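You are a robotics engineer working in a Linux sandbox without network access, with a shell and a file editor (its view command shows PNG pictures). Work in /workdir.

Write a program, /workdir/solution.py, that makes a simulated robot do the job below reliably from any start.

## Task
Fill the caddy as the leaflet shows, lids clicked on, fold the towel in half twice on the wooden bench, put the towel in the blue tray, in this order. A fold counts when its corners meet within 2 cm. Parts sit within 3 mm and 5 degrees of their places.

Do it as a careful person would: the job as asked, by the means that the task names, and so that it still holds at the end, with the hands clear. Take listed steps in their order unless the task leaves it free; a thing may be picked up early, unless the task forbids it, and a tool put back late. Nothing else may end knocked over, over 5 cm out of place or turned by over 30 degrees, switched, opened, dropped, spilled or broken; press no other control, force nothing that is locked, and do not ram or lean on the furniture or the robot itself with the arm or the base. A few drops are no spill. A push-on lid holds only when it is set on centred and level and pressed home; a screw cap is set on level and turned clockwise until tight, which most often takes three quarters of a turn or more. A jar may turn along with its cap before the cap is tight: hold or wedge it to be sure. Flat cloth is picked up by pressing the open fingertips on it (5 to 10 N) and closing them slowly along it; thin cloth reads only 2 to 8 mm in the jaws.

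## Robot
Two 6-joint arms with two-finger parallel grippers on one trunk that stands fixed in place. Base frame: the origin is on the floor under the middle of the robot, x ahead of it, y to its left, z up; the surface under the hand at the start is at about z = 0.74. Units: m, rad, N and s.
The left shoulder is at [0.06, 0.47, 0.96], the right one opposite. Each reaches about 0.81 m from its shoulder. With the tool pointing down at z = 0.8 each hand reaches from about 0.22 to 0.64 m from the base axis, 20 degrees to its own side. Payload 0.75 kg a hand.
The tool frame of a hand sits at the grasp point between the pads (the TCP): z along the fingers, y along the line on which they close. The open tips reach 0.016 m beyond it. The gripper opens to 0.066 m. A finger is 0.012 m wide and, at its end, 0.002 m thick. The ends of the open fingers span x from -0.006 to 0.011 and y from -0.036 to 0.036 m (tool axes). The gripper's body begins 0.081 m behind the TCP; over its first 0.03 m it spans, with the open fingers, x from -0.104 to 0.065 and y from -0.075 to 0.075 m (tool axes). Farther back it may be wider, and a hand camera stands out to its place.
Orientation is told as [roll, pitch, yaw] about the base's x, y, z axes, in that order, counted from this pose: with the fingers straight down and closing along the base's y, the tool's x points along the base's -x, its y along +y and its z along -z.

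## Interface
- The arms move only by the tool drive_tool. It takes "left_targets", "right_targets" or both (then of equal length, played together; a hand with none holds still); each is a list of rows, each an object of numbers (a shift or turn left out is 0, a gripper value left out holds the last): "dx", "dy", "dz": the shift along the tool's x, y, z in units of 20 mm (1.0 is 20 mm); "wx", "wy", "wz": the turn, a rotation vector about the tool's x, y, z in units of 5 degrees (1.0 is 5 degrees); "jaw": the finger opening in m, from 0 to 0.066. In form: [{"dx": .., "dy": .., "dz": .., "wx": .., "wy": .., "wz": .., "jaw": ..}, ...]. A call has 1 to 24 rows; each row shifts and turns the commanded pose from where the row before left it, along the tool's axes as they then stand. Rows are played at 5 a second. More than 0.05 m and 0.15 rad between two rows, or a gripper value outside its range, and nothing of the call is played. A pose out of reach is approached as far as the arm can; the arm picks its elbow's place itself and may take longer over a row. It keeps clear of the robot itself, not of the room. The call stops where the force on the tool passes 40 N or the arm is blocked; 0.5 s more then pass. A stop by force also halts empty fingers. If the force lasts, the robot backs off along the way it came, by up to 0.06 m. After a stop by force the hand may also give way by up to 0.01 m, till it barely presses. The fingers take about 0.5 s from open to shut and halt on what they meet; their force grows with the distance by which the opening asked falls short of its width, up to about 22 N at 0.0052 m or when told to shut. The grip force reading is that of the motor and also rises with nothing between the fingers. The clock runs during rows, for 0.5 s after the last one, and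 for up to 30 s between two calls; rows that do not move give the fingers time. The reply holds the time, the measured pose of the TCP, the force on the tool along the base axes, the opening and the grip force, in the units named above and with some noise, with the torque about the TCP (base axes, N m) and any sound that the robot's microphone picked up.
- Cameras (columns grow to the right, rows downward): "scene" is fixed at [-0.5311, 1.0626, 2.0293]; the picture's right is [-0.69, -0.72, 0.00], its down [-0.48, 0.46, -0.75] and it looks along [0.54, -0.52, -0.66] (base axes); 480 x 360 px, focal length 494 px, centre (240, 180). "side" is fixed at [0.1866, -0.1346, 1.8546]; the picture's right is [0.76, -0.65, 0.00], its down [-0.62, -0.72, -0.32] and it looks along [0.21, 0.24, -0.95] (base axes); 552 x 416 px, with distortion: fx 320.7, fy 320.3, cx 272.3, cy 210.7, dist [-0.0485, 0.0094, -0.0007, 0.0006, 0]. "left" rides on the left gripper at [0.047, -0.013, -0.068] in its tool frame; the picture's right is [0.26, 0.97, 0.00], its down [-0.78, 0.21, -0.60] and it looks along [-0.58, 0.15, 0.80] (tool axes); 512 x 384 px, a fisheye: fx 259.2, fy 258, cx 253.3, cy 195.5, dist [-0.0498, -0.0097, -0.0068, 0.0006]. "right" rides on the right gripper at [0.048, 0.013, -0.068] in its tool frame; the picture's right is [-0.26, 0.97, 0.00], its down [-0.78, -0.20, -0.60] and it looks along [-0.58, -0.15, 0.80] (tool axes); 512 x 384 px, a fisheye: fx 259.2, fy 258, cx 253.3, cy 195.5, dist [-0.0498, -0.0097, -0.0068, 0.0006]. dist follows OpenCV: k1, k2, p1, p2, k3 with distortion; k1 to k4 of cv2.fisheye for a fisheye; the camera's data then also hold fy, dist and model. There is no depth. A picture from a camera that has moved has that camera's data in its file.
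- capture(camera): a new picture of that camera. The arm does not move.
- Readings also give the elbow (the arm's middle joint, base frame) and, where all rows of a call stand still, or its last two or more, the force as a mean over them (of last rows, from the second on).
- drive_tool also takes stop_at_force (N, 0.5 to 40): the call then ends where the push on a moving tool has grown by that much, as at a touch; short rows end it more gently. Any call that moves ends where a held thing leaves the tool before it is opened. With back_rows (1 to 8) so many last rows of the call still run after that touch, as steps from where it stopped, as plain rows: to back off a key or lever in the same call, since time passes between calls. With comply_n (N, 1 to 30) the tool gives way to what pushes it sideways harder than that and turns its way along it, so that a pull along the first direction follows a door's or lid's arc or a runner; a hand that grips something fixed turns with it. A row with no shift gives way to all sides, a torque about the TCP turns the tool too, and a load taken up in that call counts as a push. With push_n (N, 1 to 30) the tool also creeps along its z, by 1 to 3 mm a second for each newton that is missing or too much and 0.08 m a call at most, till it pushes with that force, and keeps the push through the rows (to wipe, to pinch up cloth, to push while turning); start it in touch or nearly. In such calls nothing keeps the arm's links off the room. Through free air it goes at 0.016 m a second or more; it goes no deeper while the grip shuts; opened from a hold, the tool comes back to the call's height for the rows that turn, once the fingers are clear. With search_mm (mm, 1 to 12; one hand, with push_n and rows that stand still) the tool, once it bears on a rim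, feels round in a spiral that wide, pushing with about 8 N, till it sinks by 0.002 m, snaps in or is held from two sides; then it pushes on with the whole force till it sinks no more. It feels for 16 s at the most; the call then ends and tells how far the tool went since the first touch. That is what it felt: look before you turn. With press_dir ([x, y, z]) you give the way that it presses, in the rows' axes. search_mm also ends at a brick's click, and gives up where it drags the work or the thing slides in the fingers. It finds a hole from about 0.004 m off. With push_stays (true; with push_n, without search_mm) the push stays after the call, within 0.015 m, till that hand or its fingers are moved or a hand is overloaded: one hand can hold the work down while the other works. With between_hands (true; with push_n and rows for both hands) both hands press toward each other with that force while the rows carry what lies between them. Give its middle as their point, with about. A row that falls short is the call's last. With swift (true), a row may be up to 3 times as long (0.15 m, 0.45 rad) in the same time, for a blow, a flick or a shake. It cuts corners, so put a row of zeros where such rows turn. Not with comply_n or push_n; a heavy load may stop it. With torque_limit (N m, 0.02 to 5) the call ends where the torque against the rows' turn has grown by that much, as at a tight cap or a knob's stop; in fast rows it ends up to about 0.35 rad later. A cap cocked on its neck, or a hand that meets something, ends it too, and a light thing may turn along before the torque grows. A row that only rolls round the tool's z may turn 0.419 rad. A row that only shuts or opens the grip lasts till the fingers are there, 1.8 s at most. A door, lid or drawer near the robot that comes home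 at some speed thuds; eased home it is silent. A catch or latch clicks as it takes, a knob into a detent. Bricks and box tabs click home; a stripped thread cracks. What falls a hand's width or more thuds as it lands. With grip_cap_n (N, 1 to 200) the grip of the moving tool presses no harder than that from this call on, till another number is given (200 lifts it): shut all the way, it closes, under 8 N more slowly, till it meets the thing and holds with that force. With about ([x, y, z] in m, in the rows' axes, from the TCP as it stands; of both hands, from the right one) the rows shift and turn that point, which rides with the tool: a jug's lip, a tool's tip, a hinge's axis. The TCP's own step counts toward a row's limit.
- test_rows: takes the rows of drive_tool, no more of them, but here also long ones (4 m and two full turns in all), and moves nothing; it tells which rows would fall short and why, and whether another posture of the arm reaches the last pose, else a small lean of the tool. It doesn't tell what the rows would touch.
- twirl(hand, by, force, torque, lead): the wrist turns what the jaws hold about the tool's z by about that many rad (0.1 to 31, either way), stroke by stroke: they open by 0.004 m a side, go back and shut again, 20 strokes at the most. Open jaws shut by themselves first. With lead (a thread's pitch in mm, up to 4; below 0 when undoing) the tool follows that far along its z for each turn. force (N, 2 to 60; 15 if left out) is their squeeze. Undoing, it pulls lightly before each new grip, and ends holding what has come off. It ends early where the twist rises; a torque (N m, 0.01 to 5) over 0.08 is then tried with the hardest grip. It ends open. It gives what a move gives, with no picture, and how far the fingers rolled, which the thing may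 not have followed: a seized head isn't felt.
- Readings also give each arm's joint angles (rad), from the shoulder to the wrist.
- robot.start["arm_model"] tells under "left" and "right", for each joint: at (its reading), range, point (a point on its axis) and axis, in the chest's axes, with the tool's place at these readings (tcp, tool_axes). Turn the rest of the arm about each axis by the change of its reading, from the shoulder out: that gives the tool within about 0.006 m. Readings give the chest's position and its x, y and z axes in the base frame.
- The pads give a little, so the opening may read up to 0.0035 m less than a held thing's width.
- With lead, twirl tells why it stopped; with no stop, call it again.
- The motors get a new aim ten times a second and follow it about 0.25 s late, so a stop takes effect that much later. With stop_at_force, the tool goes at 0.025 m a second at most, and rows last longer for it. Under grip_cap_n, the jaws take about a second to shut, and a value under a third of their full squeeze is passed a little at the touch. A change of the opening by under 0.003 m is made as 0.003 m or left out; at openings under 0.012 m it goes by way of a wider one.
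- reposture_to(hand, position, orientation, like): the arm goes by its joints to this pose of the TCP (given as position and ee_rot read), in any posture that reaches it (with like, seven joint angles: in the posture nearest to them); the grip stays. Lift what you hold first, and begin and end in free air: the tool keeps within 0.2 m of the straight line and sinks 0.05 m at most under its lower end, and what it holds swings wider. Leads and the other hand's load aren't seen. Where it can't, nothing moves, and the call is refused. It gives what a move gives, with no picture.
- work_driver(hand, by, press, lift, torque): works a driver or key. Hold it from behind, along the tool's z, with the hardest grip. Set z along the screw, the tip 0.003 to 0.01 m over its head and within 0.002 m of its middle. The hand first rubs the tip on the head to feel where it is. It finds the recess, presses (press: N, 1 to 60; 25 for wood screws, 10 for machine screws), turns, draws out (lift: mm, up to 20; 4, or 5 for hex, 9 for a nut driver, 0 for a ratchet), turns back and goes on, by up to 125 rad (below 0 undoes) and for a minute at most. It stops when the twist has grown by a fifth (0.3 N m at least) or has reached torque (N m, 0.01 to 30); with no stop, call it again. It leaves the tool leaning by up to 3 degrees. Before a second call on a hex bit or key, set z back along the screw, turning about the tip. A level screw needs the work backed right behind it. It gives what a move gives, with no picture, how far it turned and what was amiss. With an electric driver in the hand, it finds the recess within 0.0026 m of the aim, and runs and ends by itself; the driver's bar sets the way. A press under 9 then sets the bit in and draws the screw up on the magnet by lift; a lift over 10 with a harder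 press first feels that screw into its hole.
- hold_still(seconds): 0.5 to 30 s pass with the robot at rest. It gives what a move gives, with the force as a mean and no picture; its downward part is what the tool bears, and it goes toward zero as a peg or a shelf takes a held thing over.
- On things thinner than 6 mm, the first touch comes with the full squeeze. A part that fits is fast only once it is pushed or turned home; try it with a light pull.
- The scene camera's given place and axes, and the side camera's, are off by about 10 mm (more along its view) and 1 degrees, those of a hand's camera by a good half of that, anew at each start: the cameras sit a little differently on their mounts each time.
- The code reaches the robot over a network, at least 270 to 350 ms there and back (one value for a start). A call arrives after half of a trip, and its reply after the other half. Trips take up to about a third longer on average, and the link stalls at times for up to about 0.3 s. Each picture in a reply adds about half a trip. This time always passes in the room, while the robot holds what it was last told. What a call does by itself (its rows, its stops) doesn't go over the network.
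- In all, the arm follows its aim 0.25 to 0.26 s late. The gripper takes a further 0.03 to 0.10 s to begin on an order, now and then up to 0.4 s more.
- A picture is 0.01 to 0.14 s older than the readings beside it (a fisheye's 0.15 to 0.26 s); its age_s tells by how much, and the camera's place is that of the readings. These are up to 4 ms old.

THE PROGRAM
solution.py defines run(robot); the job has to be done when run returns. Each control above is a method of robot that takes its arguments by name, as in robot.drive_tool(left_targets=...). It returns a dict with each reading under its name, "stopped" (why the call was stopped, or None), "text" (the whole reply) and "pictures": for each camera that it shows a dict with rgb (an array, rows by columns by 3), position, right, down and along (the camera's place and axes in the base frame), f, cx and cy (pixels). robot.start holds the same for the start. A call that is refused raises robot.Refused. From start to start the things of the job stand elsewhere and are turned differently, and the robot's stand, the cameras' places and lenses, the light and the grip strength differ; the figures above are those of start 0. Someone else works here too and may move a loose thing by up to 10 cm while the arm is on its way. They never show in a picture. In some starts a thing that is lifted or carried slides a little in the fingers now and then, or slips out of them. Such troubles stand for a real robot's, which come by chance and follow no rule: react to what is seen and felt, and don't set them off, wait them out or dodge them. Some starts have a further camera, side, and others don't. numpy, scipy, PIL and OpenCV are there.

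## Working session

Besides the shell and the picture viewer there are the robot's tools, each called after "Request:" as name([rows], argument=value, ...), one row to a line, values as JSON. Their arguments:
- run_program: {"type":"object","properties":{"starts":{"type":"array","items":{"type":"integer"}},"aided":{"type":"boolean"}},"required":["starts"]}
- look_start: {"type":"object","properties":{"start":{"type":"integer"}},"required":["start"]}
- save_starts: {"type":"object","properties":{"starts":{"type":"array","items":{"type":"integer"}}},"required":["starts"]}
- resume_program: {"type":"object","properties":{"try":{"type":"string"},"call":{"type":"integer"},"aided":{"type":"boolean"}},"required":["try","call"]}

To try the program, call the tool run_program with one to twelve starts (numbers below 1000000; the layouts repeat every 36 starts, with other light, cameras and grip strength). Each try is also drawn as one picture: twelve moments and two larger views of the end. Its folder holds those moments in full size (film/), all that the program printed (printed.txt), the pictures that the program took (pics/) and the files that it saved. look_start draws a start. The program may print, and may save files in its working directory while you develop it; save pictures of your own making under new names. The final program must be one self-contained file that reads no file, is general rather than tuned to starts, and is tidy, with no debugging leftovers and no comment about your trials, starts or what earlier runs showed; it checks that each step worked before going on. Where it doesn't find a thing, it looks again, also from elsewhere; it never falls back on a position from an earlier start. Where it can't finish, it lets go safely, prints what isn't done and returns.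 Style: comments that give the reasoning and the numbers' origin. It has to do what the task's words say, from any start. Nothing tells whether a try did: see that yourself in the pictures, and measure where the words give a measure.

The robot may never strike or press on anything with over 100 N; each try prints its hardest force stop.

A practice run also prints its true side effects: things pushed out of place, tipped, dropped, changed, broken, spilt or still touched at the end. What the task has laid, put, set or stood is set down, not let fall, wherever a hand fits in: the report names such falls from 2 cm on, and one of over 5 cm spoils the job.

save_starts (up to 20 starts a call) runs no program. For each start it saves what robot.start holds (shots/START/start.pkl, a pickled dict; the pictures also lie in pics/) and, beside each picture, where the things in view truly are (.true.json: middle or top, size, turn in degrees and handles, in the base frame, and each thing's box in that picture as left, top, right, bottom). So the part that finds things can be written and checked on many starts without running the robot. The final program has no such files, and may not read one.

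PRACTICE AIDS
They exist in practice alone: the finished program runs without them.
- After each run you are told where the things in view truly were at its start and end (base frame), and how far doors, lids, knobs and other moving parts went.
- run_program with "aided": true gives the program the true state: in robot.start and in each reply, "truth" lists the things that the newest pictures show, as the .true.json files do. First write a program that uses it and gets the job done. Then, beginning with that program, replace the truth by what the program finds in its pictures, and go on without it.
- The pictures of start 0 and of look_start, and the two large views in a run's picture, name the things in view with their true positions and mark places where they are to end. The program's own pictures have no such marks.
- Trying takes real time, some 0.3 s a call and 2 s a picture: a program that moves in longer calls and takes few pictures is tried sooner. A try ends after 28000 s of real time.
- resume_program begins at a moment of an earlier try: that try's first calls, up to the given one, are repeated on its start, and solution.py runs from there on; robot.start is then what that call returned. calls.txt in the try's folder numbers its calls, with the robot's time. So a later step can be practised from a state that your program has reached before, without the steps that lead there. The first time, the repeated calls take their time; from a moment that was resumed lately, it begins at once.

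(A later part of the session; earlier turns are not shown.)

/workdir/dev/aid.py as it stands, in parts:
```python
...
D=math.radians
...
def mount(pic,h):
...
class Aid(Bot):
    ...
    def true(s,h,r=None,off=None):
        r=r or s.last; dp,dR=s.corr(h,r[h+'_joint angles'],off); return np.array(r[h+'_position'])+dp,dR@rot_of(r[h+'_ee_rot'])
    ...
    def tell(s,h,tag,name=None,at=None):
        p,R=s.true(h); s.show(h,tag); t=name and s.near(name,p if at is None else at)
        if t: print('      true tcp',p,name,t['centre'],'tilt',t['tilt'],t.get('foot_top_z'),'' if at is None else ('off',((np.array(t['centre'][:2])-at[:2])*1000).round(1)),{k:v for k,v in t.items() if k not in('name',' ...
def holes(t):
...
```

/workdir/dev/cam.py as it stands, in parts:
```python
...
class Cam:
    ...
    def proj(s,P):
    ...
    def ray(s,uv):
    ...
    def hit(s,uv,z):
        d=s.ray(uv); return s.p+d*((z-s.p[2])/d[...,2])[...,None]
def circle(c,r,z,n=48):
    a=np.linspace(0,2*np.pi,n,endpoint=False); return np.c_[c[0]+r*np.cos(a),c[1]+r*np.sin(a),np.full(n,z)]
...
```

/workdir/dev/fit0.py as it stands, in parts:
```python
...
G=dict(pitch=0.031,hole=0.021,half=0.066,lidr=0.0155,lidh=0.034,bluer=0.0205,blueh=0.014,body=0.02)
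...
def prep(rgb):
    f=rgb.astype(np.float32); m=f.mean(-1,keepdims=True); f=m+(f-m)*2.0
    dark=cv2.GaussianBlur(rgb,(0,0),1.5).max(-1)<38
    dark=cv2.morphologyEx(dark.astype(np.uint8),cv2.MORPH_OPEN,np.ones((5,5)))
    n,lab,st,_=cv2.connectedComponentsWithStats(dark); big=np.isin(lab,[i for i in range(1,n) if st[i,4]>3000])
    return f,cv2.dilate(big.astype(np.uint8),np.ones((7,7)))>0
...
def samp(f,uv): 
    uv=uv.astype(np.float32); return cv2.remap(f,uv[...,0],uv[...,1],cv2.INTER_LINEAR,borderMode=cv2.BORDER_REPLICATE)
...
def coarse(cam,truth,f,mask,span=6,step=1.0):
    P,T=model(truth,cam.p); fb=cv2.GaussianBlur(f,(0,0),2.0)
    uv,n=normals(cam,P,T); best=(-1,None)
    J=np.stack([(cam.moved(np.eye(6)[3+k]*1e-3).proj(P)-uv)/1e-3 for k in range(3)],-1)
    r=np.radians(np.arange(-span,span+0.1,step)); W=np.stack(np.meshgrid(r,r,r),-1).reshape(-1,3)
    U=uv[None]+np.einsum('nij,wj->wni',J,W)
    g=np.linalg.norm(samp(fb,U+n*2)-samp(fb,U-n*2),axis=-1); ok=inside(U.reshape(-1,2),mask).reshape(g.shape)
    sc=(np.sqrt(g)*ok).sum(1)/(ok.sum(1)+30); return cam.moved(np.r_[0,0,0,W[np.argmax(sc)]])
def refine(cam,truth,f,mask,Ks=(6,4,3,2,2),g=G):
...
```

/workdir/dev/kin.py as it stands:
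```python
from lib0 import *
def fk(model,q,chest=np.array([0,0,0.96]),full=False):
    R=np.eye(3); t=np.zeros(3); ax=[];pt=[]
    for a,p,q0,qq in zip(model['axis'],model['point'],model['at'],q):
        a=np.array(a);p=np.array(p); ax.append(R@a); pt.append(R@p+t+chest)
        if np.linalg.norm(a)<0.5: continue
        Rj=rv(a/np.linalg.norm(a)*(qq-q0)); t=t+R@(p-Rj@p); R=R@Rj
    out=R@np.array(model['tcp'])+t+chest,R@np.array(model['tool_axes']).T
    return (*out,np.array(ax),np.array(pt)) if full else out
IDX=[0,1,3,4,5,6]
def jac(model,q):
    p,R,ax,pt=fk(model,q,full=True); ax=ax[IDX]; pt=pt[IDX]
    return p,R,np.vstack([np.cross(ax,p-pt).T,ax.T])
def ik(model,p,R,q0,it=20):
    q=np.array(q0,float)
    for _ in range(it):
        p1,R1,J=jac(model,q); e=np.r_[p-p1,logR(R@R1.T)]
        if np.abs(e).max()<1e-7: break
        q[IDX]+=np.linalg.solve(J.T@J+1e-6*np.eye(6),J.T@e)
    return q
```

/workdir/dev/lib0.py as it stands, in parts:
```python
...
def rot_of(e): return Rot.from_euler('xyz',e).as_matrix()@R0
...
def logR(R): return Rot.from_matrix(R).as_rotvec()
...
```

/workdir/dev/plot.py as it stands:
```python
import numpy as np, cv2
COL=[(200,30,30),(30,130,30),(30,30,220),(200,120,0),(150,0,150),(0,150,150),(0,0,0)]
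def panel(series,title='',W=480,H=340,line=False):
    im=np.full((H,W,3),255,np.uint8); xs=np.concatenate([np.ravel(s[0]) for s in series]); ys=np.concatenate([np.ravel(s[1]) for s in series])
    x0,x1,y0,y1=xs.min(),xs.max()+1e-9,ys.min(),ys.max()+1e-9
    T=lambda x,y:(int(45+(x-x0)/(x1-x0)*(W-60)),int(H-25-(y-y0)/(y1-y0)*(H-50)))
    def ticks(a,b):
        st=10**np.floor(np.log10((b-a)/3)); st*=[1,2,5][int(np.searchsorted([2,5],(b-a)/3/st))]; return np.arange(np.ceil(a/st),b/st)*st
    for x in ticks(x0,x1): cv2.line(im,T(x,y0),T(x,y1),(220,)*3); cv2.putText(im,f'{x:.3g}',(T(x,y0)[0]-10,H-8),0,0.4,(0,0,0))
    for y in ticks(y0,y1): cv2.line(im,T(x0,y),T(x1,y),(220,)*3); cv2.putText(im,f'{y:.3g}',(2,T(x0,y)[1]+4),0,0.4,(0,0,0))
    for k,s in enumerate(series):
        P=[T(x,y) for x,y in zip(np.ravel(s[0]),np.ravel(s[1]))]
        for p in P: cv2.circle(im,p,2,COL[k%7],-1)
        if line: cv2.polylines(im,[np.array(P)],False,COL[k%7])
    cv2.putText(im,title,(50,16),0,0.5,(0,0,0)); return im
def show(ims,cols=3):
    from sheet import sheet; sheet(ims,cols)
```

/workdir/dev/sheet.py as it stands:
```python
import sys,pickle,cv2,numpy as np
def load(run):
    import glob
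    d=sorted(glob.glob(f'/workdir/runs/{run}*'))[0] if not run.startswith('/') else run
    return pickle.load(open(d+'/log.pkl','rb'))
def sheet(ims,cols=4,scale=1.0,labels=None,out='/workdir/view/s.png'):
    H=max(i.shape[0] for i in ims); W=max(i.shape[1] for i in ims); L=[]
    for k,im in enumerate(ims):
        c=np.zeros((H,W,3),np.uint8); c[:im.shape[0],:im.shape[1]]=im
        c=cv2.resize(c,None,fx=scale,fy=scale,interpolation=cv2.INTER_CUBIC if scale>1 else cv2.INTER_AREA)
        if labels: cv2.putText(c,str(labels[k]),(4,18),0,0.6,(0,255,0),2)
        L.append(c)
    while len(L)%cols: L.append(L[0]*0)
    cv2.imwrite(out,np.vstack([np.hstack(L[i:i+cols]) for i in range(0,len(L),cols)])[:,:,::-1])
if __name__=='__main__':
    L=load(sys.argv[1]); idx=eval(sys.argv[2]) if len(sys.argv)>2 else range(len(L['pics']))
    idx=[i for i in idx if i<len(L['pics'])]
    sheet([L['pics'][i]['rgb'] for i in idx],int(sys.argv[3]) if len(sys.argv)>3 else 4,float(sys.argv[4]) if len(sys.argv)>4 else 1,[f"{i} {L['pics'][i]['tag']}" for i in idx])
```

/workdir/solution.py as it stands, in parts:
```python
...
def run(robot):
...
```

```bash
cd /workdir; python3 - <<'E'
import sys; sys.path.insert(0,'dev')
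from sheet import *
ims=[];lab=[]
for run in('006_start38','006_start74','006_start110'):
    L=load(run)
    for p in L['pics']:
        print(run,p['cam'],p['tag'],p['reading']['left_position'],p['reading']['left_opening'],[t['own_corners'] for t in p['truth'] if t['name']=='towel'])
        ims.append(p['rgb']); lab.append(run[-3:]+p['tag'])
sheet(ims,5,0.68,lab)
import json,numpy as np
for s in range(36):
    T=json.load(open(f'shots/{s}/pics/000_scene.true.json'))['things']
    for f in('left','right','side'):
        try: T+=json.load(open(f'shots/{s}/pics/000_{f}.true.json'))['things']
        except: pass
    g=lambda n:[t for t in T if t['name']==n]
    tw=np.array(g('towel')[0]['own_corners'])[:,:2]; lf=g('topping set leaflet'); c=g('topping caddy')[0]; b=g('wooden bench')[0]['top']
    print(s,'front',round(b[0]-.33,2),'towel',tw.round(2).tolist(),'caddy',c['centre'][:2],c['yaw'],'tray',g('blue tray')[0].get('top',[0,0])[:2],'leaf',(lf[0]['centre'][:2],lf[0]['yaw']) if lf else '')
E
```

```text
006_start38 right  [0.3999, 0.4444, 1.0323] 0.0659 [[[0.286, -0.179, 0.741], [0.604, -0.183, 0.741], [0.611, 0.279, 0.741], [0.294, 0.282, 0.743]]]
006_start38 right  [0.3999, 0.4445, 1.0323] 0.0659 [[[0.286, -0.179, 0.741], [0.604, -0.183, 0.741], [0.611, 0.279, 0.741], [0.294, 0.282, 0.743]]]
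006_start38 right  [0.3999, 0.4445, 1.0323] 0.0659 [[[0.287, -0.178, 0.741], [0.604, -0.183, 0.741], [0.611, 0.279, 0.741], [0.294, 0.282, 0.743]]]
006_start38 right  [0.4, 0.4446, 1.0322] 0.0659 [[[0.288, -0.16, 0.741], [0.6, -0.189, 0.741], [0.6, 0.272, 0.741], [0.283, 0.265, 0.743]]]
006_start38 right  [0.4, 0.4446, 1.0322] 0.0659 [[[0.28, -0.156, 0.762], [0.589, -0.197, 0.741], [0.596, 0.265, 0.741], [0.279, 0.258, 0.743]]]
006_start38 side  [0.4, 0.4446, 1.0322] 0.0659 [[[0.28, -0.156, 0.762], [0.589, -0.197, 0.741], [0.596, 0.265, 0.741], [0.279, 0.258, 0.743]]]
006_start38 right  [0.4, 0.4446, 1.0322] 0.0659 [[[0.331, -0.108, 0.83], [0.589, -0.197, 0.741], [0.596, 0.264, 0.741], [0.279, 0.258, 0.743]]]
006_start38 side  [0.4, 0.4446, 1.0322] 0.0659 [[[0.331, -0.108, 0.83], [0.589, -0.197, 0.741], [0.596, 0.264, 0.741], [0.279, 0.258, 0.743]]]
006_start38 scene  [0.4, 0.4446, 1.0322] 0.0659 [[[0.331, -0.108, 0.83], [0.589, -0.197, 0.741], [0.596, 0.264, 0.741], [0.279, 0.258, 0.743]]]
006_start74 right  [0.376, 0.3876, 0.9928] 0.066 [[[0.286, -0.179, 0.741], [0.604, -0.183, 0.741], [0.611, 0.279, 0.741], [0.294, 0.282, 0.743]]]
006_start74 right  [0.376, 0.3876, 0.9928] 0.066 [[[0.286, -0.179, 0.741], [0.604, -0.183, 0.741], [0.611, 0.279, 0.741], [0.294, 0.282, 0.743]]]
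006_start74 right  [0.3761, 0.3875, 0.9929] 0.066 [[[0.287, -0.179, 0.741], [0.604, -0.183, 0.741], [0.611, 0.279, 0.741], [0.294, 0.282, 0.743]]]
006_start74 right  [0.3762, 0.3875, 0.993] 0.066 [[[0.301, -0.177, 0.741], [0.582, -0.193, 0.741], [0.611, 0.267, 0.741], [0.294, 0.281, 0.743]]]
006_start74 right  [0.3762, 0.3875, 0.993] 0.066 [[[0.304, -0.185, 0.749], [0.569, -0.207, 0.741], [0.605, 0.254, 0.741], [0.288, 0.27, 0.743]]]
006_start74 side  [0.3762, 0.3875, 0.993] 0.066 [[[0.304, -0.185, 0.749], [0.569, -0.207, 0.741], [0.605, 0.254, 0.741], [0.288, 0.27, 0.743]]]
006_start74 right  [0.3762, 0.3875, 0.993] 0.066 [[[0.358, -0.131, 0.815], [0.567, -0.206, 0.741], [0.605, 0.254, 0.741], [0.288, 0.271, 0.743]]]
006_start74 side  [0.3762, 0.3875, 0.993] 0.066 [[[0.358, -0.131, 0.815], [0.567, -0.206, 0.741], [0.605, 0.254, 0.741], [0.288, 0.271, 0.743]]]
006_start74 scene  [0.3762, 0.3875, 0.993] 0.066 [[[0.358, -0.131, 0.815], [0.567, -0.206, 0.741], [0.605, 0.254, 0.741], [0.288, 0.271, 0.743]]]
006_start110 right  [0.3672, 0.4462, 0.999] 0.0661 [[[0.286, -0.179, 0.741], [0.604, -0.183, 0.741], [0.611, 0.279, 0.741], [0.294, 0.282, 0.743]]]
006_start110 right  [0.3671, 0.4463, 0.9989] 0.0661 [[[0.286, -0.179, 0.741], [0.604, -0.183, 0.741], [0.611, 0.279, 0.741], [0.294, 0.282, 0.743]]]
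006_start110 right  [0.3671, 0.4464, 0.9988] 0.0661 [[[0.287, -0.178, 0.741], [0.604, -0.183, 0.741], [0.611, 0.279, 0.741], [0.294, 0.282, 0.743]]]
006_start110 right  [0.3671, 0.4464, 0.9988] 0.0661 [[[0.289, -0.187, 0.741], [0.605, -0.187, 0.741], [0.604, 0.275, 0.741], [0.287, 0.271, 0.743]]]
006_start110 right  [0.367, 0.4465, 0.9988] 0.0661 [[[0.287, -0.187, 0.741], [0.604, -0.187, 0.741], [0.605, 0.275, 0.741], [0.287, 0.271, 0.743]]]
006_start110 side  [0.367, 0.4465, 0.9988] 0.0661 [[[0.287, -0.187, 0.741], [0.604, -0.187, 0.741], [0.605, 0.275, 0.741], [0.287, 0.271, 0.743]]]
006_start110 right  [0.367, 0.4465, 0.9987] 0.0661 [[[0.287, -0.187, 0.741], [0.604, -0.187, 0.741], [0.605, 0.275, 0.741], [0.287, 0.271, 0.743]]]
006_start110 side  [0.367, 0.4465, 0.9987] 0.0661 [[[0.287, -0.187, 0.741], [0.604, -0.187, 0.741], [0.605, 0.275, 0.741], [0.287, 0.271, 0.743]]]
006_start110 scene  [0.367, 0.4465, 0.9987] 0.0661 [[[0.287, -0.187, 0.741], [0.604, -0.187, 0.741], [0.605, 0.275, 0.741], [0.287, 0.271, 0.743]]]
0 front 0.23 towel [[0.29, -0.18], [0.6, -0.18], [0.61, 0.28], [0.29, 0.28]] caddy [0.378, 0.372] -93.0 tray [0.415, -0.315] leaf 
1 front 0.23 towel [[0.29, -0.18], [0.6, -0.18], [0.61, 0.28], [0.29, 0.28]] caddy [0.336, 0.405] -89.0 tray [0.415, -0.315] leaf 
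2 front 0.23 towel [[0.29, -0.18], [0.6, -0.18], [0.61, 0.28], [0.29, 0.28]] caddy [0.423, 0.366] -88.0 tray [0.415, -0.315] leaf 
3 front 0.18 towel [[0.24, -0.23], [0.55, -0.23], [0.56, 0.23], [0.24, 0.23]] caddy [0.272, 0.323] -91.0 tray [0.365, -0.365] leaf ([0.728, 0.064], -96.0)
4 front 0.23 towel [[0.23, -0.17], [0.55, -0.19], [0.58, 0.27], [0.26, 0.29]] caddy [0.308, 0.408] -85.0 tray [0.415, -0.315] leaf 
5 front 0.23 towel [[0.23, -0.18], [0.55, -0.19], [0.56, 0.28], [0.25, 0.28]] caddy [0.326, 0.36] -92.0 tray [0.415, -0.315] leaf 
6 front 0.23 towel [[0.29, -0.18], [0.6, -0.18], [0.61, 0.28], [0.29, 0.28]] caddy [0.337, 0.37] -92.0 tray [0.415, -0.315] leaf 
7 front 0.28 towel [[0.36, -0.24], [0.68, -0.25], [0.69, 0.22], [0.38, 0.22]] caddy [0.368, 0.35] -89.0 tray [0.465, -0.365] leaf 
8 front 0.23 towel [[0.28, -0.29], [0.6, -0.29], [0.6, 0.17], [0.28, 0.17]] caddy [0.323, 0.341] -92.0 tray [0.415, -0.415] leaf 
9 front 0.23 towel [[0.26, -0.19], [0.58, -0.17], [0.56, 0.29], [0.24, 0.27]] caddy [0.35, 0.377] -94.0 tray [0.415, -0.315] leaf ([0.74, 0.025], -96.0)
10 front 0.23 towel [[0.26, -0.18], [0.58, -0.19], [0.6, 0.27], [0.29, 0.28]] caddy [0.344, 0.381] -89.0 tray [0.415, -0.315] leaf 
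11 front 0.23 towel [[0.27, -0.18], [0.59, -0.16], [0.57, 0.3], [0.25, 0.28]] caddy [0.332, 0.395] -107.0 tray [0.415, -0.315] leaf 
12 front 0.23 towel [[0.29, -0.18], [0.6, -0.2], [0.62, 0.27], [0.31, 0.28]] caddy [0.33, 0.365] -96.0 tray [0.415, -0.315] leaf ([0.765, 0.039], -100.0)
13 front 0.23 towel [[0.29, -0.23], [0.6, -0.23], [0.61, 0.23], [0.29, 0.23]] caddy [0.33, 0.331] -93.0 tray [0.415, -0.365] leaf ([0.775, 0.047], -90.0)
14 front 0.28 towel [[0.36, -0.24], [0.68, -0.24], [0.67, 0.23], [0.35, 0.22]] caddy [0.382, 0.345] -90.0 tray [0.465, -0.365] leaf 
15 front 0.23 towel [[0.29, -0.18], [0.6, -0.18], [0.61, 0.28], [0.29, 0.28]] caddy [0.325, 0.448] -98.0 tray [0.415, -0.315] leaf 
16 front 0.28 towel [[0.32, -0.22], [0.64, -0.22], [0.64, 0.24], [0.32, 0.24]] caddy [0.395, 0.37] -77.0 tray [0.465, -0.365] leaf 
17 front 0.28 towel [[0.36, -0.24], [0.68, -0.23], [0.67, 0.23], [0.35, 0.22]] caddy [0.373, 0.384] -82.0 tray [0.465, -0.365] leaf 
18 front 0.28 towel [[0.31, -0.22], [0.63, -0.21], [0.62, 0.25], [0.31, 0.25]] caddy [0.435, 0.334] -86.0 tray [0.465, -0.365] leaf 
19 front 0.23 towel [[0.35, -0.19], [0.67, -0.16], [0.63, 0.3], [0.31, 0.27]] caddy [0.329, 0.375] -96.0 tray [0.415, -0.315] leaf ([0.773, 0.015], -84.0)
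20 front 0.23 towel [[0.27, -0.18], [0.59, -0.19], [0.61, 0.27], [0.29, 0.28]] caddy [0.31, 0.367] -93.0 tray [0.415, -0.315] leaf 
21 front 0.23 towel [[0.29, -0.18], [0.6, -0.18], [0.61, 0.28], [0.29, 0.28]] caddy [0.328, 0.406] -91.0 tray [0.415, -0.315] leaf 
22 front 0.28 towel [[0.37, -0.22], [0.69, -0.24], [0.72, 0.22], [0.4, 0.24]] caddy [0.393, 0.335] -90.0 tray [0.465, -0.365] leaf 
23 front 0.23 towel [[0.3, -0.17], [0.62, -0.18], [0.64, 0.28], [0.33, 0.3]] caddy [0.337, 0.391] -115.0 tray [0.415, -0.315] leaf 
24 front 0.23 towel [[0.29, -0.18], [0.6, -0.18], [0.61, 0.28], [0.29, 0.28]] caddy [0.322, 0.382] -76.0 tray [0.415, -0.315] leaf 
25 front 0.23 towel [[0.3, -0.16], [0.62, -0.17], [0.64, 0.29], [0.32, 0.3]] caddy [0.358, 0.368] -86.0 tray [0.415, -0.315] leaf 
26 front 0.23 towel [[0.29, -0.18], [0.6, -0.18], [0.61, 0.28], [0.29, 0.28]] caddy [0.359, 0.385] -91.0 tray [0.415, -0.315] leaf ([0.766, 0.013], -84.0)
27 front 0.18 towel [[0.28, -0.21], [0.6, -0.22], [0.62, 0.24], [0.3, 0.25]] caddy [0.274, 0.355] -92.0 tray [0.365, -0.365] leaf ([0.709, -0.003], -90.0)
28 front 0.28 towel [[0.31, -0.24], [0.63, -0.22], [0.61, 0.24], [0.29, 0.22]] caddy [0.358, 0.353] -87.0 tray [0.465, -0.365] leaf 
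29 front 0.28 towel [[0.37, -0.24], [0.68, -0.24], [0.69, 0.22], [0.37, 0.22]] caddy [0.384, 0.378] -91.0 tray [0.465, -0.365] leaf 
30 front 0.23 towel [[0.27, -0.18], [0.59, -0.17], [0.59, 0.29], [0.27, 0.28]] caddy [0.368, 0.389] -124.0 tray [0.415, -0.315] leaf 
31 front 0.18 towel [[0.22, -0.19], [0.54, -0.19], [0.55, 0.27], [0.23, 0.28]] caddy [0.263, 0.376] -95.0 tray [0.365, -0.315] leaf 
32 front 0.23 towel [[0.29, -0.18], [0.6, -0.18], [0.61, 0.28], [0.29, 0.28]] caddy [0.311, 0.373] -95.0 tray [0.415, -0.315] leaf ([0.784, 0.045], -93.0)
33 front 0.23 towel [[0.24, -0.17], [0.56, -0.18], [0.58, 0.28], [0.26, 0.29]] caddy [0.328, 0.375] -96.0 tray [0.415, -0.315] leaf ([0.769, 0.012], -95.0)
34 front 0.28 towel [[0.34, -0.23], [0.65, -0.23], [0.66, 0.23], [0.34, 0.23]] caddy [0.395, 0.346] 76.0 tray [0.465, -0.365] leaf 
35 front 0.23 towel [[0.29, -0.18], [0.6, -0.18], [0.61, 0.28], [0.29, 0.28]] caddy [0.377, 0.371] -88.0 tray [0.415, -0.315] leaf ([0.75, 0.077], -88.0)
```

View /workdir/view/s.png

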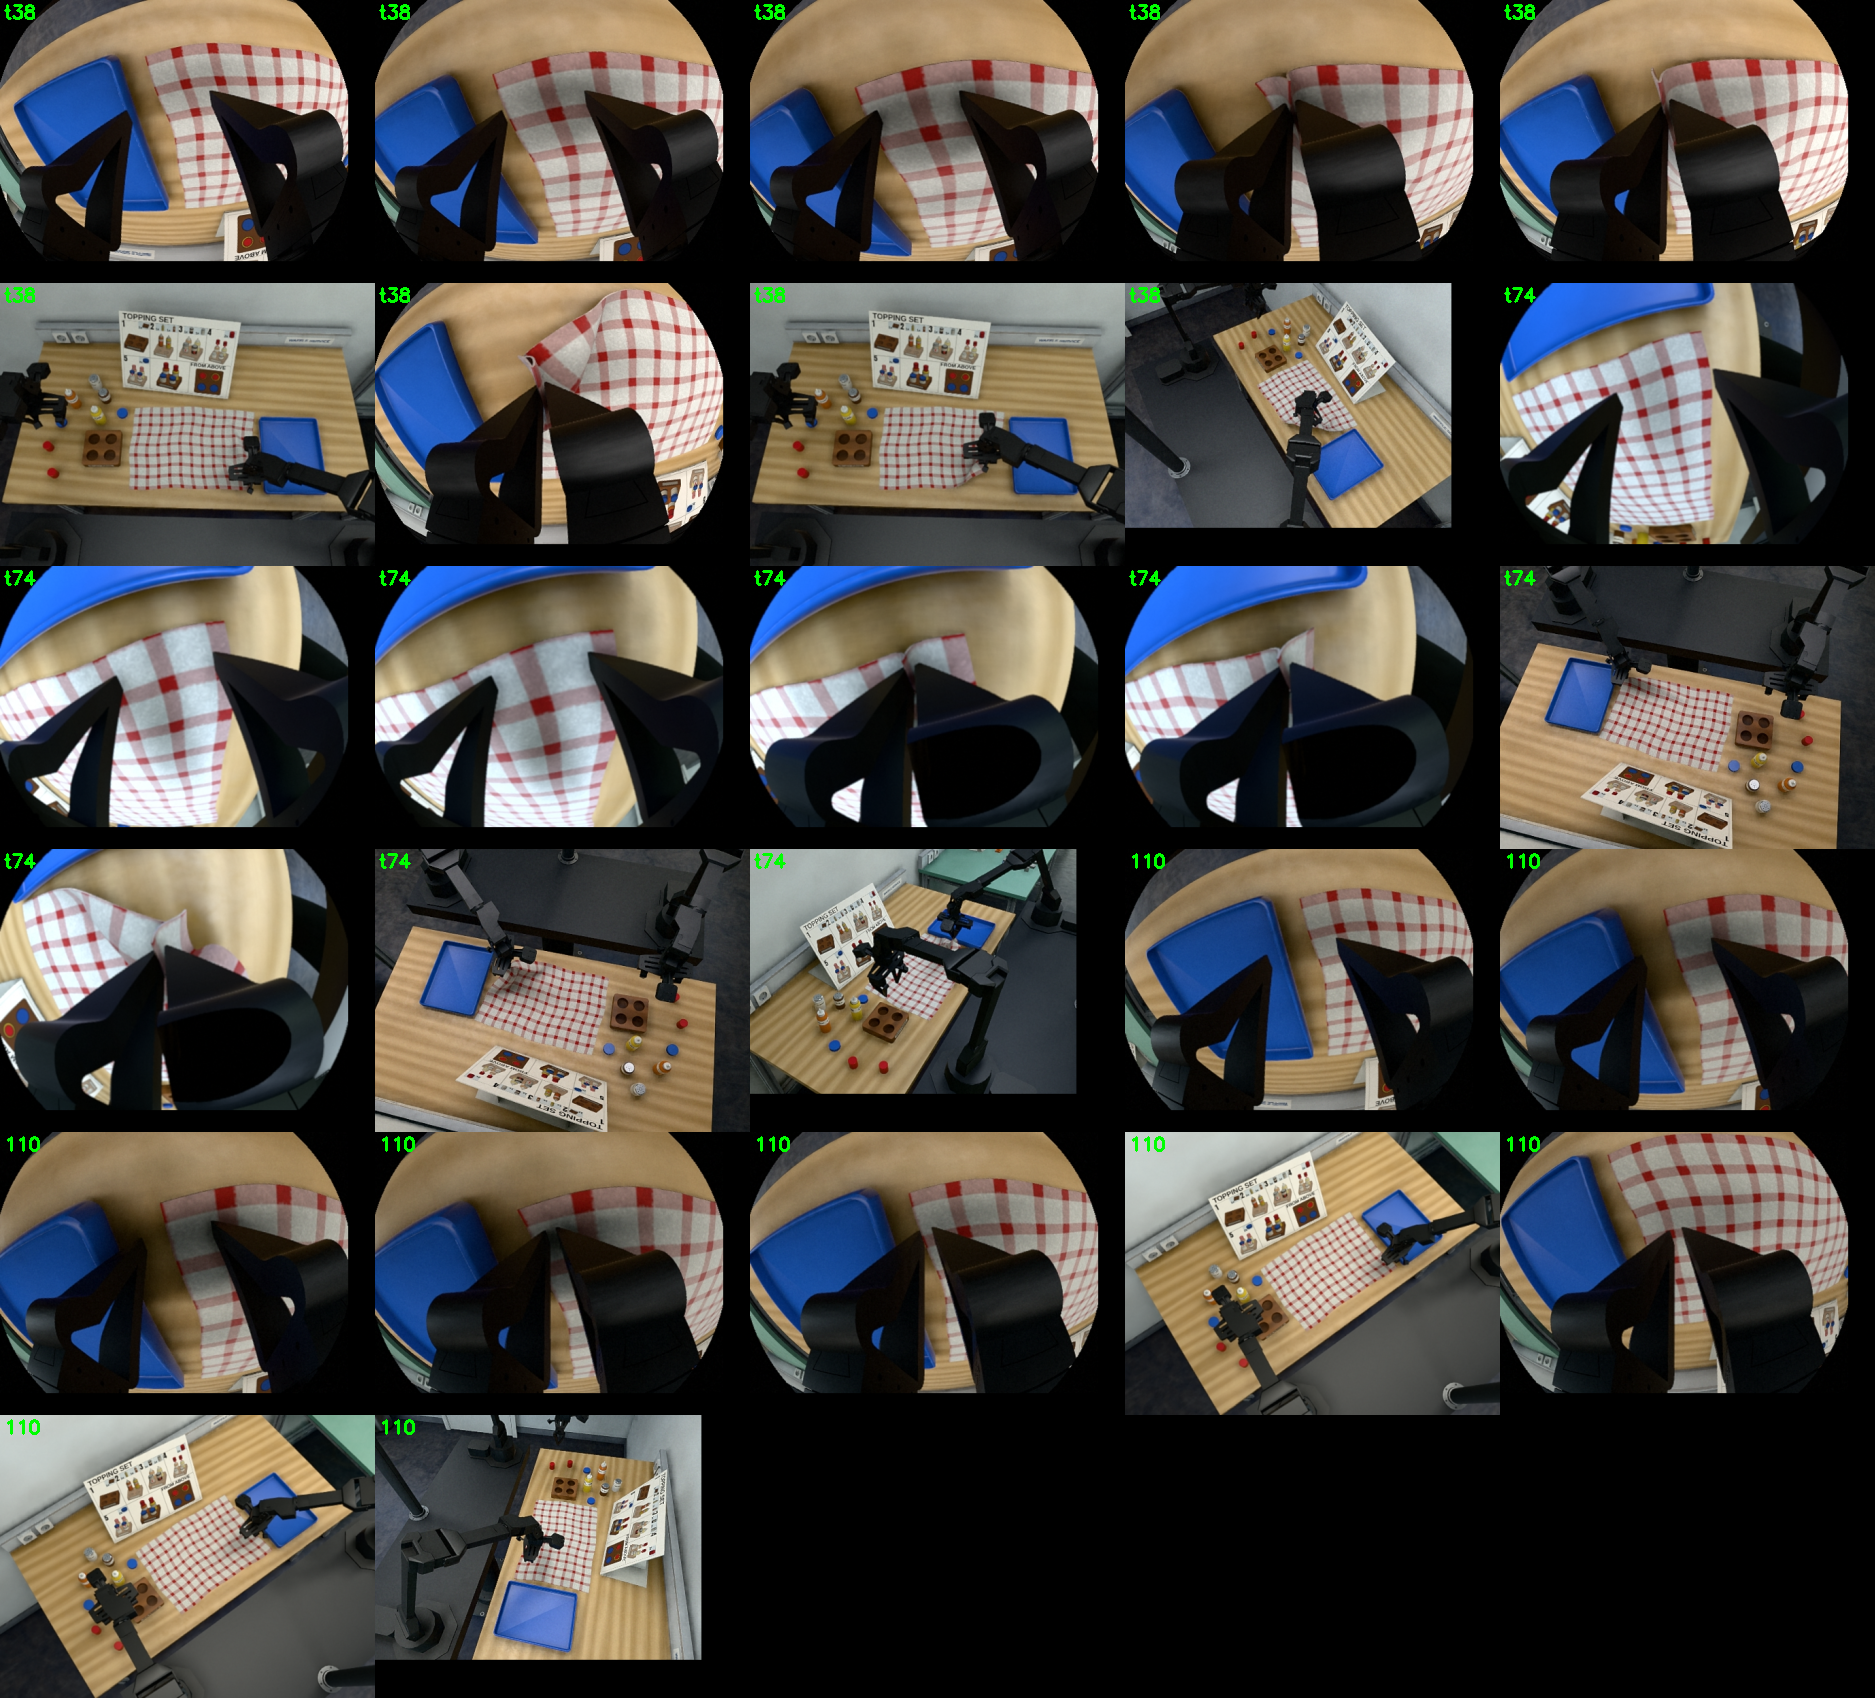

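```bash
cd /workdir/dev; cat > c1.py <<'E'
from aid import *
import json
out=[]
for s in range(36):
    S=pickle.load(open(f'/workdir/shots/{s}/start.pkl','rb')); pic=dict(S['pictures']['left']); T=json.load(open(f'/workdir/shots/{s}/pics/000_left.true.json'))['things']; pic['truth']=T
    m=mount(pic,'left'); p=np.array(S['left_position']); R=rot_of(S['left_ee_rot']); c0=Cam(pic,R@m[1],p+R@m[0])
    f,mask=fit0.prep(pic['rgb']); c=fit0.coarse(c0,T,f,mask); c,good,n,med=fit0.refine(c,T,f,mask); Rt=c.R@m[1].T
    print(s,good,n,round(med,2),((c.p-Rt@m[0]-p)*1000).round(1),np.degrees(logR(Rt@R.T)).round(1)); out.append((c.R,c.p,good/n))
pickle.dump(out,open('cams_start.pkl','wb'))
E
time python3 c1.py
```

```text
0 242 397 0.22 [0.1 1.  1.5] [-2.9  0.1  3. ]
1 221 359 0.21 [2.1 0.8 1.1] [2.9 1.2 3.2]
2 256 410 0.16 [ 4.4 -3.7  2.7] [0.5 1.3 1.4]
3 166 302 0.29 [-1.6  8.4 -2.8] [-2.2  0.1 -1.5]
4 256 373 0.22 [-0.3 10.7 -2.4] [-2.1  1.3  2.6]
5 222 374 0.18 [-0.1  7.6 -5.2] [-3.8  0.4  1.7]
6 237 402 0.21 [-1.3 10.3  1.2] [-5.3  1.8 -5.9]
7 225 373 0.19 [ 1.5 18.  -6.5] [-6.1  2.2 -0.3]
8 128 226 0.31 [-1.6 12.3 -0.8] [-2.8  0.4  4. ]
9 220 426 0.2 [ 5.  11.2  2.3] [1.  4.  1.6]
10 237 399 0.23 [ 0.9 10.9 -4.7] [-3.6  0.1  1.6]
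11 252 424 0.19 [ 2.  -6.1  1. ] [-4.2 -0.7  0.7]
12 231 379 0.22 [ 3.9 -1.6  2.5] [ 1.2  1.2 -0.8]
13 173 305 0.23 [-2.   7.  -1.5] [ 1.1  0.  -0.2]
14 249 420 0.18 [-4.5  9.8 -0.8] [-2.2 -1.4 -1.8]
15 285 411 0.18 [0.9 6.6 1.9] [-5.7  2.7  0.4]
16 257 365 0.17 [ 1.   1.3 -0.3] [-4.8 -0.9 -2.6]
17 204 376 0.24 [1.2 3.8 1.8] [-0.1 -3.7 -1.1]
18 248 434 0.17 [ 1.7 11.2  5.4] [-1.   0.   2.8]
19 252 388 0.22 [-0.3  2.5  1.6] [ 2.4  0.3 -2.3]
20 249 365 0.25 [-2.6  2.5 -2.2] [-3.  -0.5  4.1]
21 256 404 0.22 [ 0.6 -0.6  0.2] [-3.4  1.7  0.6]
22 194 320 0.2 [2.4 4.8 1.7] [ 4.1 -0.6 -0.6]
23 211 340 0.26 [-1.1 -0.9  0.6] [ 0.2 -0.8  1.8]
24 198 365 0.21 [-4.5  7.2 -2.5] [-4.3 -1.4 -1.5]
25 241 417 0.21 [4.  0.6 3.8] [ 4.9 -0.9 -3.4]
26 239 337 0.22 [ 1.4 -0.3  0.6] [ 2.7  1.  -0.8]
27 221 325 0.28 [-0.3  8.1 -1.6] [-1.8  0.8  2.6]
28 263 411 0.17 [-0.6  9.9  0.5] [-2.5  1.   0.5]
29 270 418 0.22 [-0.7 -2.5 -0.1] [-1.2 -1.1  3.6]
30 255 411 0.19 [-0.2  1.8 -1.9] [ 0.5 -3.2 -3.4]
31 218 341 0.27 [-2.8  6.6  1.9] [-2.9  3.8  1.6]
32 273 419 0.25 [ 2.4 -3.5 -0.5] [ 0.  -2.9  4.3]
33 262 401 0.27 [ 2.2 -3.2  1.9] [-4.9 -1.7  0.1]
34 269 402 0.21 [ 0.6 -1.   0.5] [ 3.8 -3.6  1.5]
35 276 412 0.31 [-2.   9.2 -1.3] [-3.8  0.5 -1. ]
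real	0m42.147s
user	0m38.471s
sys	0m5.776s
```

```bash
cd /workdir/dev; cat > p1.py <<'E'
from aid import *
from sheet import *
def pin(pic,uv,f=700,W=460,H=620):
    c=Cam(pic,np.eye(3),np.zeros(3)); z=c.ray(np.array(uv,float)); x=np.cross([0,1,0],z); x/=np.linalg.norm(x); y=np.cross(z,x)
    u,v=np.meshgrid(np.arange(W)-W/2,np.arange(H)-H/2); P=z*f-x*u[...,None]-y*v[...,None]
    im=samp(pic['rgb'],c.proj(P)); return (255*(im/255.)**0.7).astype(np.uint8)
L=load('006_start0'); M=load('008_start36'); N=load('008_start0')
ims=[pin(L['pics'][0],(245,120),650),pin(L['pics'][2],(245,100),900),pin(L['pics'][5],(265,130),1200),pin(L['pics'][4],(245,115),1100)]
for p in M['pics']+N['pics']:
    if p['tag']=='held': ims.append(pin(p,(258,170),480))
sheet(ims[:12],4,1)
E
python3 p1.py
```

```text
(no output)
```

View /workdir/view/s.png

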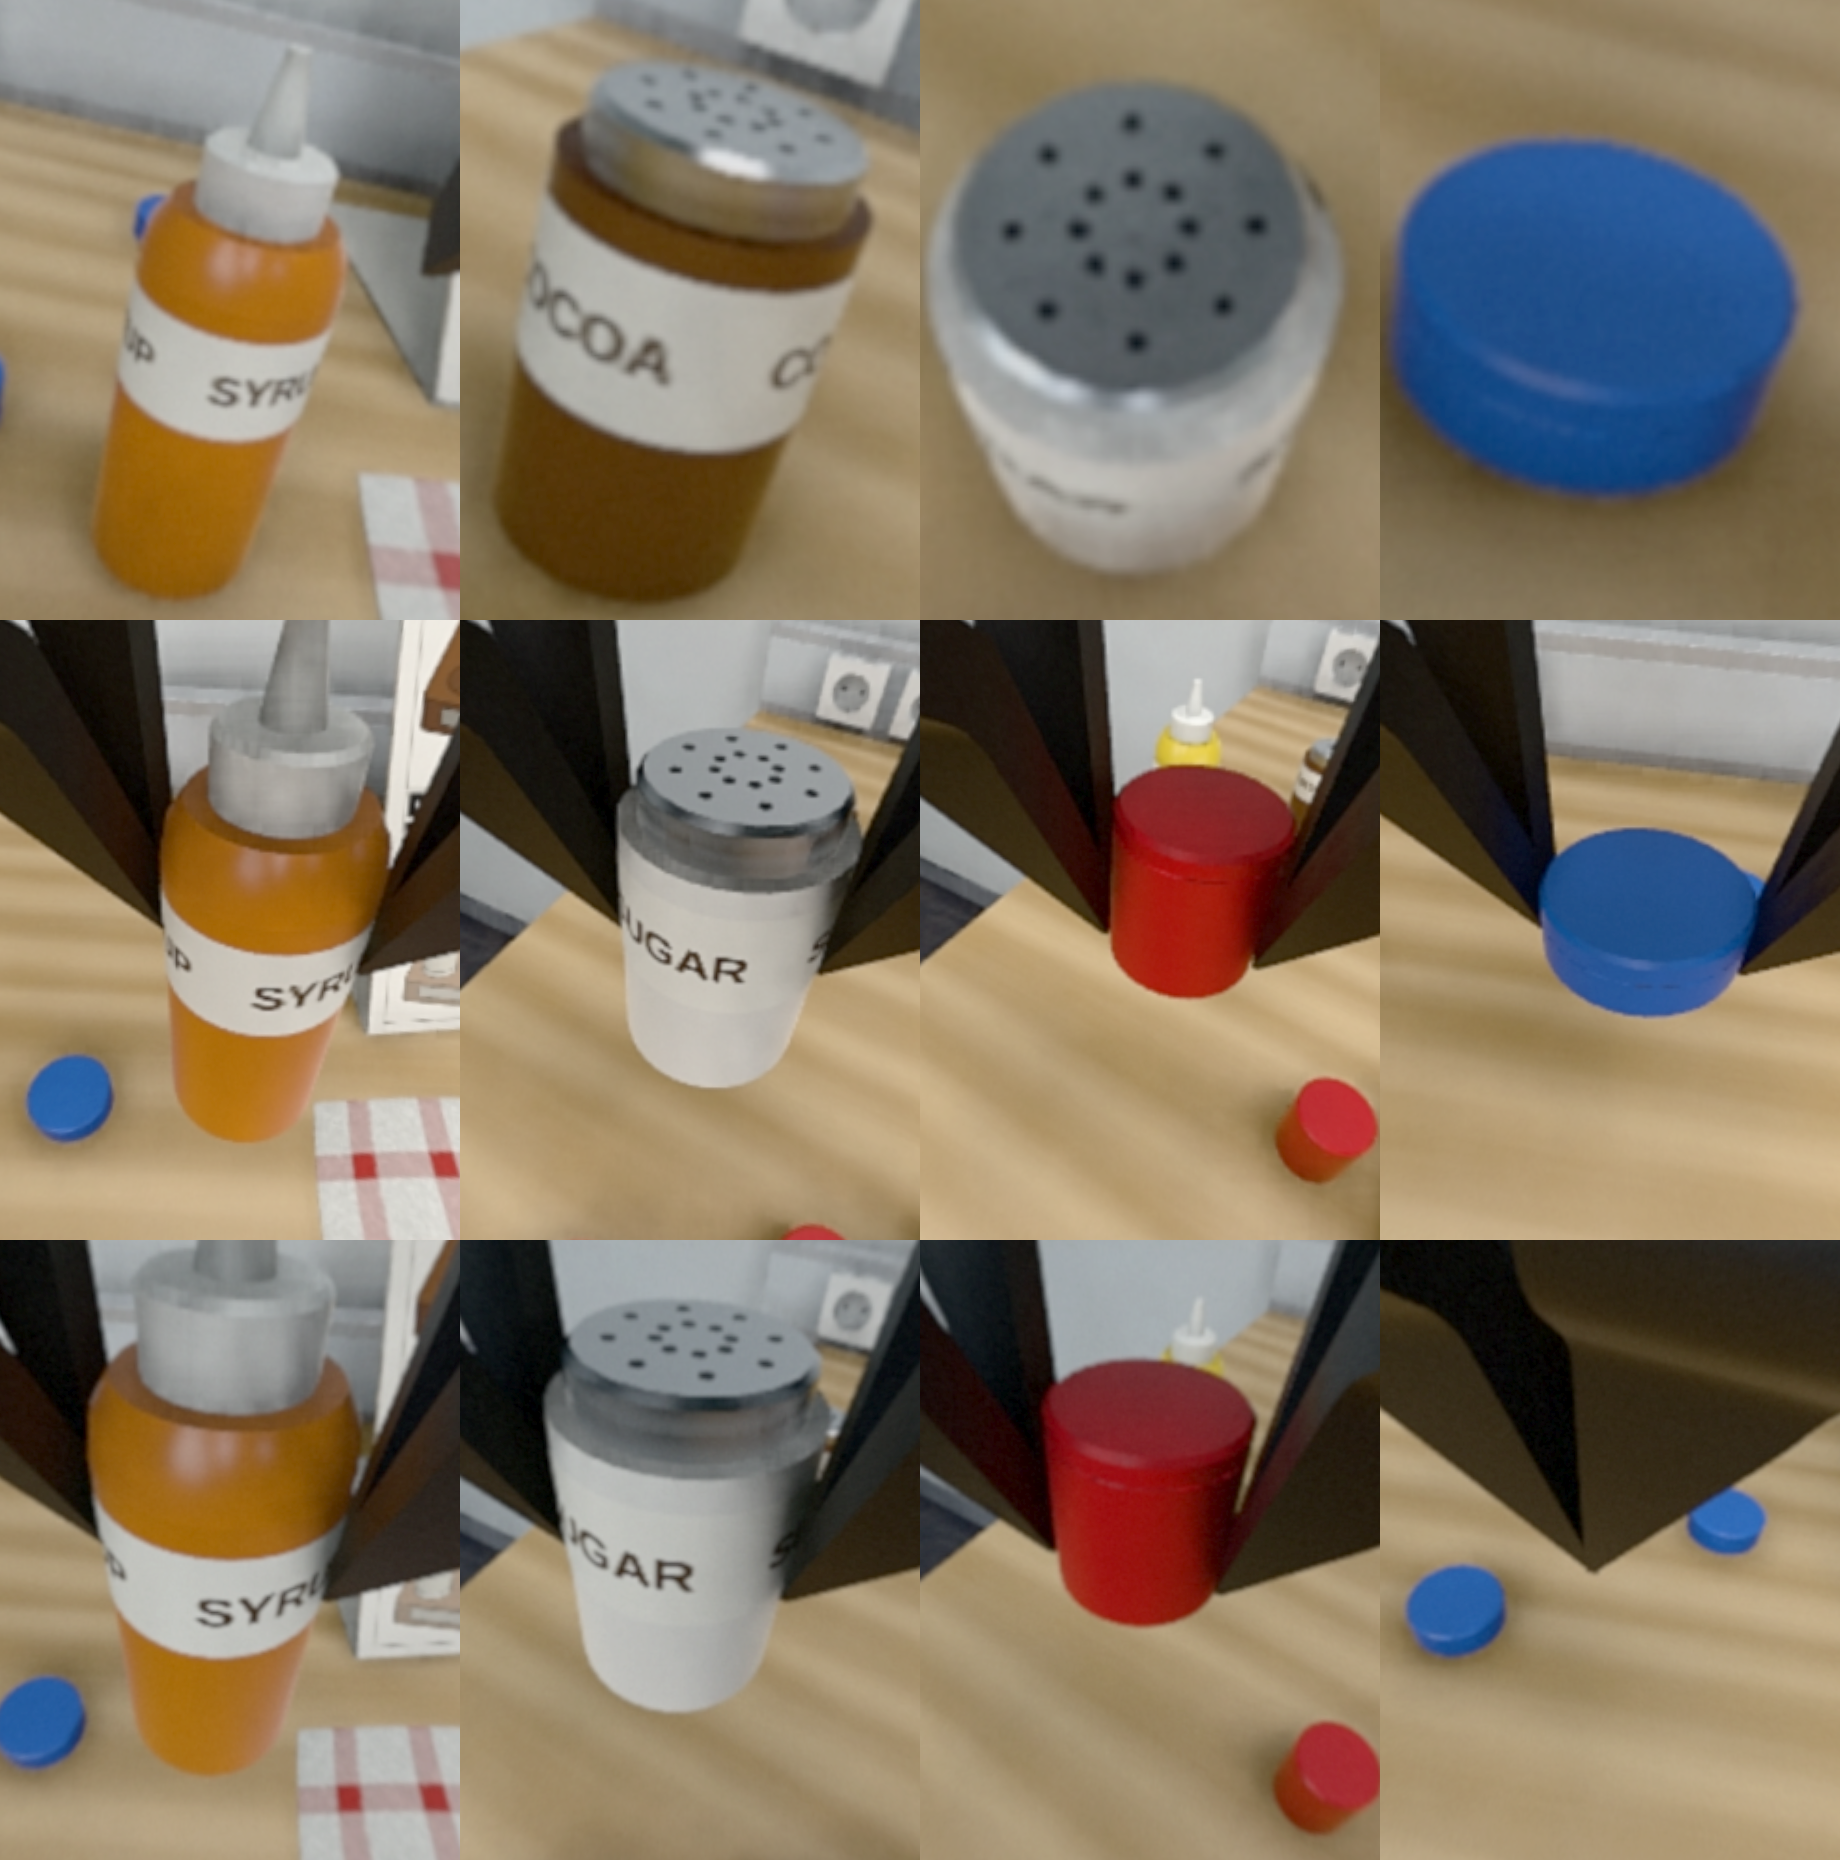

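```bash
cd /workdir/dev; cat > c2.py <<'E'
from aid import *
import json
from plot import *
CS=pickle.load(open('cams_start.pkl','rb'))
def poly(c,P,shape):
    m=np.zeros(shape,np.uint8); cv2.fillConvexPoly(m,cv2.convexHull(np.clip(c.proj(P),-2000,2000).round().astype(np.int32)),1); return m>0
def labels(c,T,rgb):
    sh=rgb.shape[:2]; v,u=np.mgrid[:sh[0],:sh[1]]; uv=np.dstack([u,v]); G=c.hit(uv,0.74); down=c.ray(uv)[...,2]<-0.2
    lab=np.zeros(sh,'U8'); b=[t for t in T if t['name']=='wooden bench'][0]['top']
    lab[down&(abs(G[...,0]-b[0])<0.3)&(abs(G[...,1]-b[1])<0.61)&((G[...,0]<0.6)|(G[...,1]>0.33))]='wood'
    def put(P,name,grow=2):
        m=poly(c,P,sh).astype(np.uint8); lab[cv2.dilate(m,np.ones((2*grow+1,)*2))>0]=''; lab[cv2.erode(m,np.ones((5,5)))>0]=name
    for t in T:
        if t['name']=='towel':
            C=np.array(t['corners'])[:,:2]; d=np.min([np.cross(np.r_[(C[(i+1)%4]-C[i])/np.linalg.norm(C[(i+1)%4]-C[i]),0],G-np.r_[C[i],0.74])[...,2] for i in range(4)],0); lab[(d>-0.015)&down]=''; lab[(d>0.015)&down]='towel'
        if t['name']=='blue tray' and 'centre' in t: lab[(abs(G[...,0]-t['centre'][0])<0.2)&(abs(G[...,1]-t['centre'][1])<0.2)&(lab=='wood')]=''
    for t in sorted([t for t in T if 'foot_top_z' in t],key=lambda t:-np.linalg.norm(np.array(t['centre'][:2])-c.p[:2])):
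        n=t['name']; p=t['centre']; z=t['foot_top_z'][0]
        cyl=lambda r,a,b:np.vstack([circle(p,r,z+a),circle(p,r,z+b)])
        if n=='topping caddy':
            R=Rz(D(t['yaw'])); sq=np.array([[a*0.064,b*0.064,0] for a in(-1,1) for b in(-1,1)])@R.T+p; put(np.vstack([sq+[0,0,.015],sq-[0,0,.015]]),'',5); put(sq+[0,0,.015],'caddy')
            for a in(-1,1):
                for b in(-1,1): put(circle(p+R@[a*.031,b*.031,0],0.021,0.77),'hole')
        elif n=='bottle lid': put(cyl(.0155,0,.034),'red')
        elif n=='shaker lid': put(cyl(.0205,0,.014),'blue')
        elif 'bottle' in n: put(cyl(.02,0,.04),n.split()[0]); put(cyl(.02,.04,.064),'label',1); put(cyl(.02,.064,.084),n.split()[0],1); put(cyl(.013,.088,.118),'')
        elif 'shaker' in n: put(cyl(.02,0,.028),n.split()[0]); put(cyl(.02,.028,.048),'label',1); put(cyl(.02,.048,.064),''); put(circle(p,.016,z+.064),'metal',0)
    lab[fit0.prep(rgb)[1]]=''; lab[np.hypot(u-253,v-195)>240]=''
    return lab
if __name__=='__main__':
    S_={};rng=np.random.default_rng(0); W=[]
    for s in range(36):
        S=pickle.load(open(f'/workdir/shots/{s}/start.pkl','rb')); pic=S['pictures']['left']; T=json.load(open(f'/workdir/shots/{s}/pics/000_left.true.json'))['things']
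        c=Cam(pic,CS[s][0],CS[s][1]); lab=labels(c,T,pic['rgb']); L=np.log(cv2.GaussianBlur(pic['rgb'].astype(np.float32),(0,0),0.8)+8)
        F=np.dstack([L[...,0]-L[...,1],L[...,2]-L[...,1],L.mean(-1)]); w=np.median(F[lab=='wood'],0); W.append(w)
        for n in np.unique(lab):
            if n: X=F[lab==n]-w; S_.setdefault(n,[]).append(X[rng.integers(len(X),size=25)])
    print(np.mean(W,0),np.std(W,0),np.min(W,0),np.max(W,0))
    S_={n:np.vstack(v) for n,v in S_.items()}
    for n,X in S_.items(): print(n,np.percentile(X,[5,50,95],axis=0).T.round(2).tolist())
    ims=[]
    for names in(['wood','caddy','hole','cocoa','syrup','oil','red'],['wood','towel','sugar','label','metal','blue']):
        ims+=[panel([(S_[n][:,i],S_[n][:,j]) for n in names],str(names),900,600) for i,j in((0,1),(0,2))]
    show(ims,2)
E
python3 c2.py
```

```text
[ 0.1929 -0.3886  4.9423] [0.0307 0.043  0.1252] [ 0.1219 -0.4601  4.7203] [ 0.278  -0.2659  5.3042]
blue [[-1.31, -1.06, -0.55], [0.9, 1.06, 1.12], [-0.82, -0.5, -0.31]]
caddy [[0.02, 0.11, 0.22], [-0.23, 0.1, 0.23], [-0.65, -0.26, -0.07]]
cocoa [[0.04, 0.28, 0.37], [-1.09, -0.81, -0.01], [-1.57, -1.34, -0.61]]
hole [[-0.06, 0.09, 0.36], [-0.49, 0.15, 0.31], [-1.69, -0.84, -0.35]]
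label [[-0.15, -0.1, 0.21], [-0.71, 0.21, 0.3], [-0.44, 0.07, 0.38]]
metal [[-0.27, -0.23, -0.17], [0.3, 0.38, 0.44], [-0.48, -0.11, 0.09]]
oil [[-0.1, -0.02, 0.03], [-1.78, -1.18, 0.06], [-0.84, -0.36, 0.16]]
red [[0.75, 1.36, 1.77], [-0.72, 0.22, 0.54], [-1.49, -0.95, -0.54]]
sugar [[-0.17, -0.12, -0.08], [0.19, 0.26, 0.33], [-0.19, 0.02, 0.21]]
syrup [[-0.0, 0.4, 0.44], [-1.78, -1.34, 0.17], [-1.17, -0.88, 0.08]]
towel [[-0.19, -0.09, 0.32], [0.3, 0.34, 0.38], [-0.32, 0.32, 0.48]]
wood [[-0.03, -0.0, 0.03], [-0.1, 0.0, 0.09], [-0.18, 0.0, 0.17]]
```

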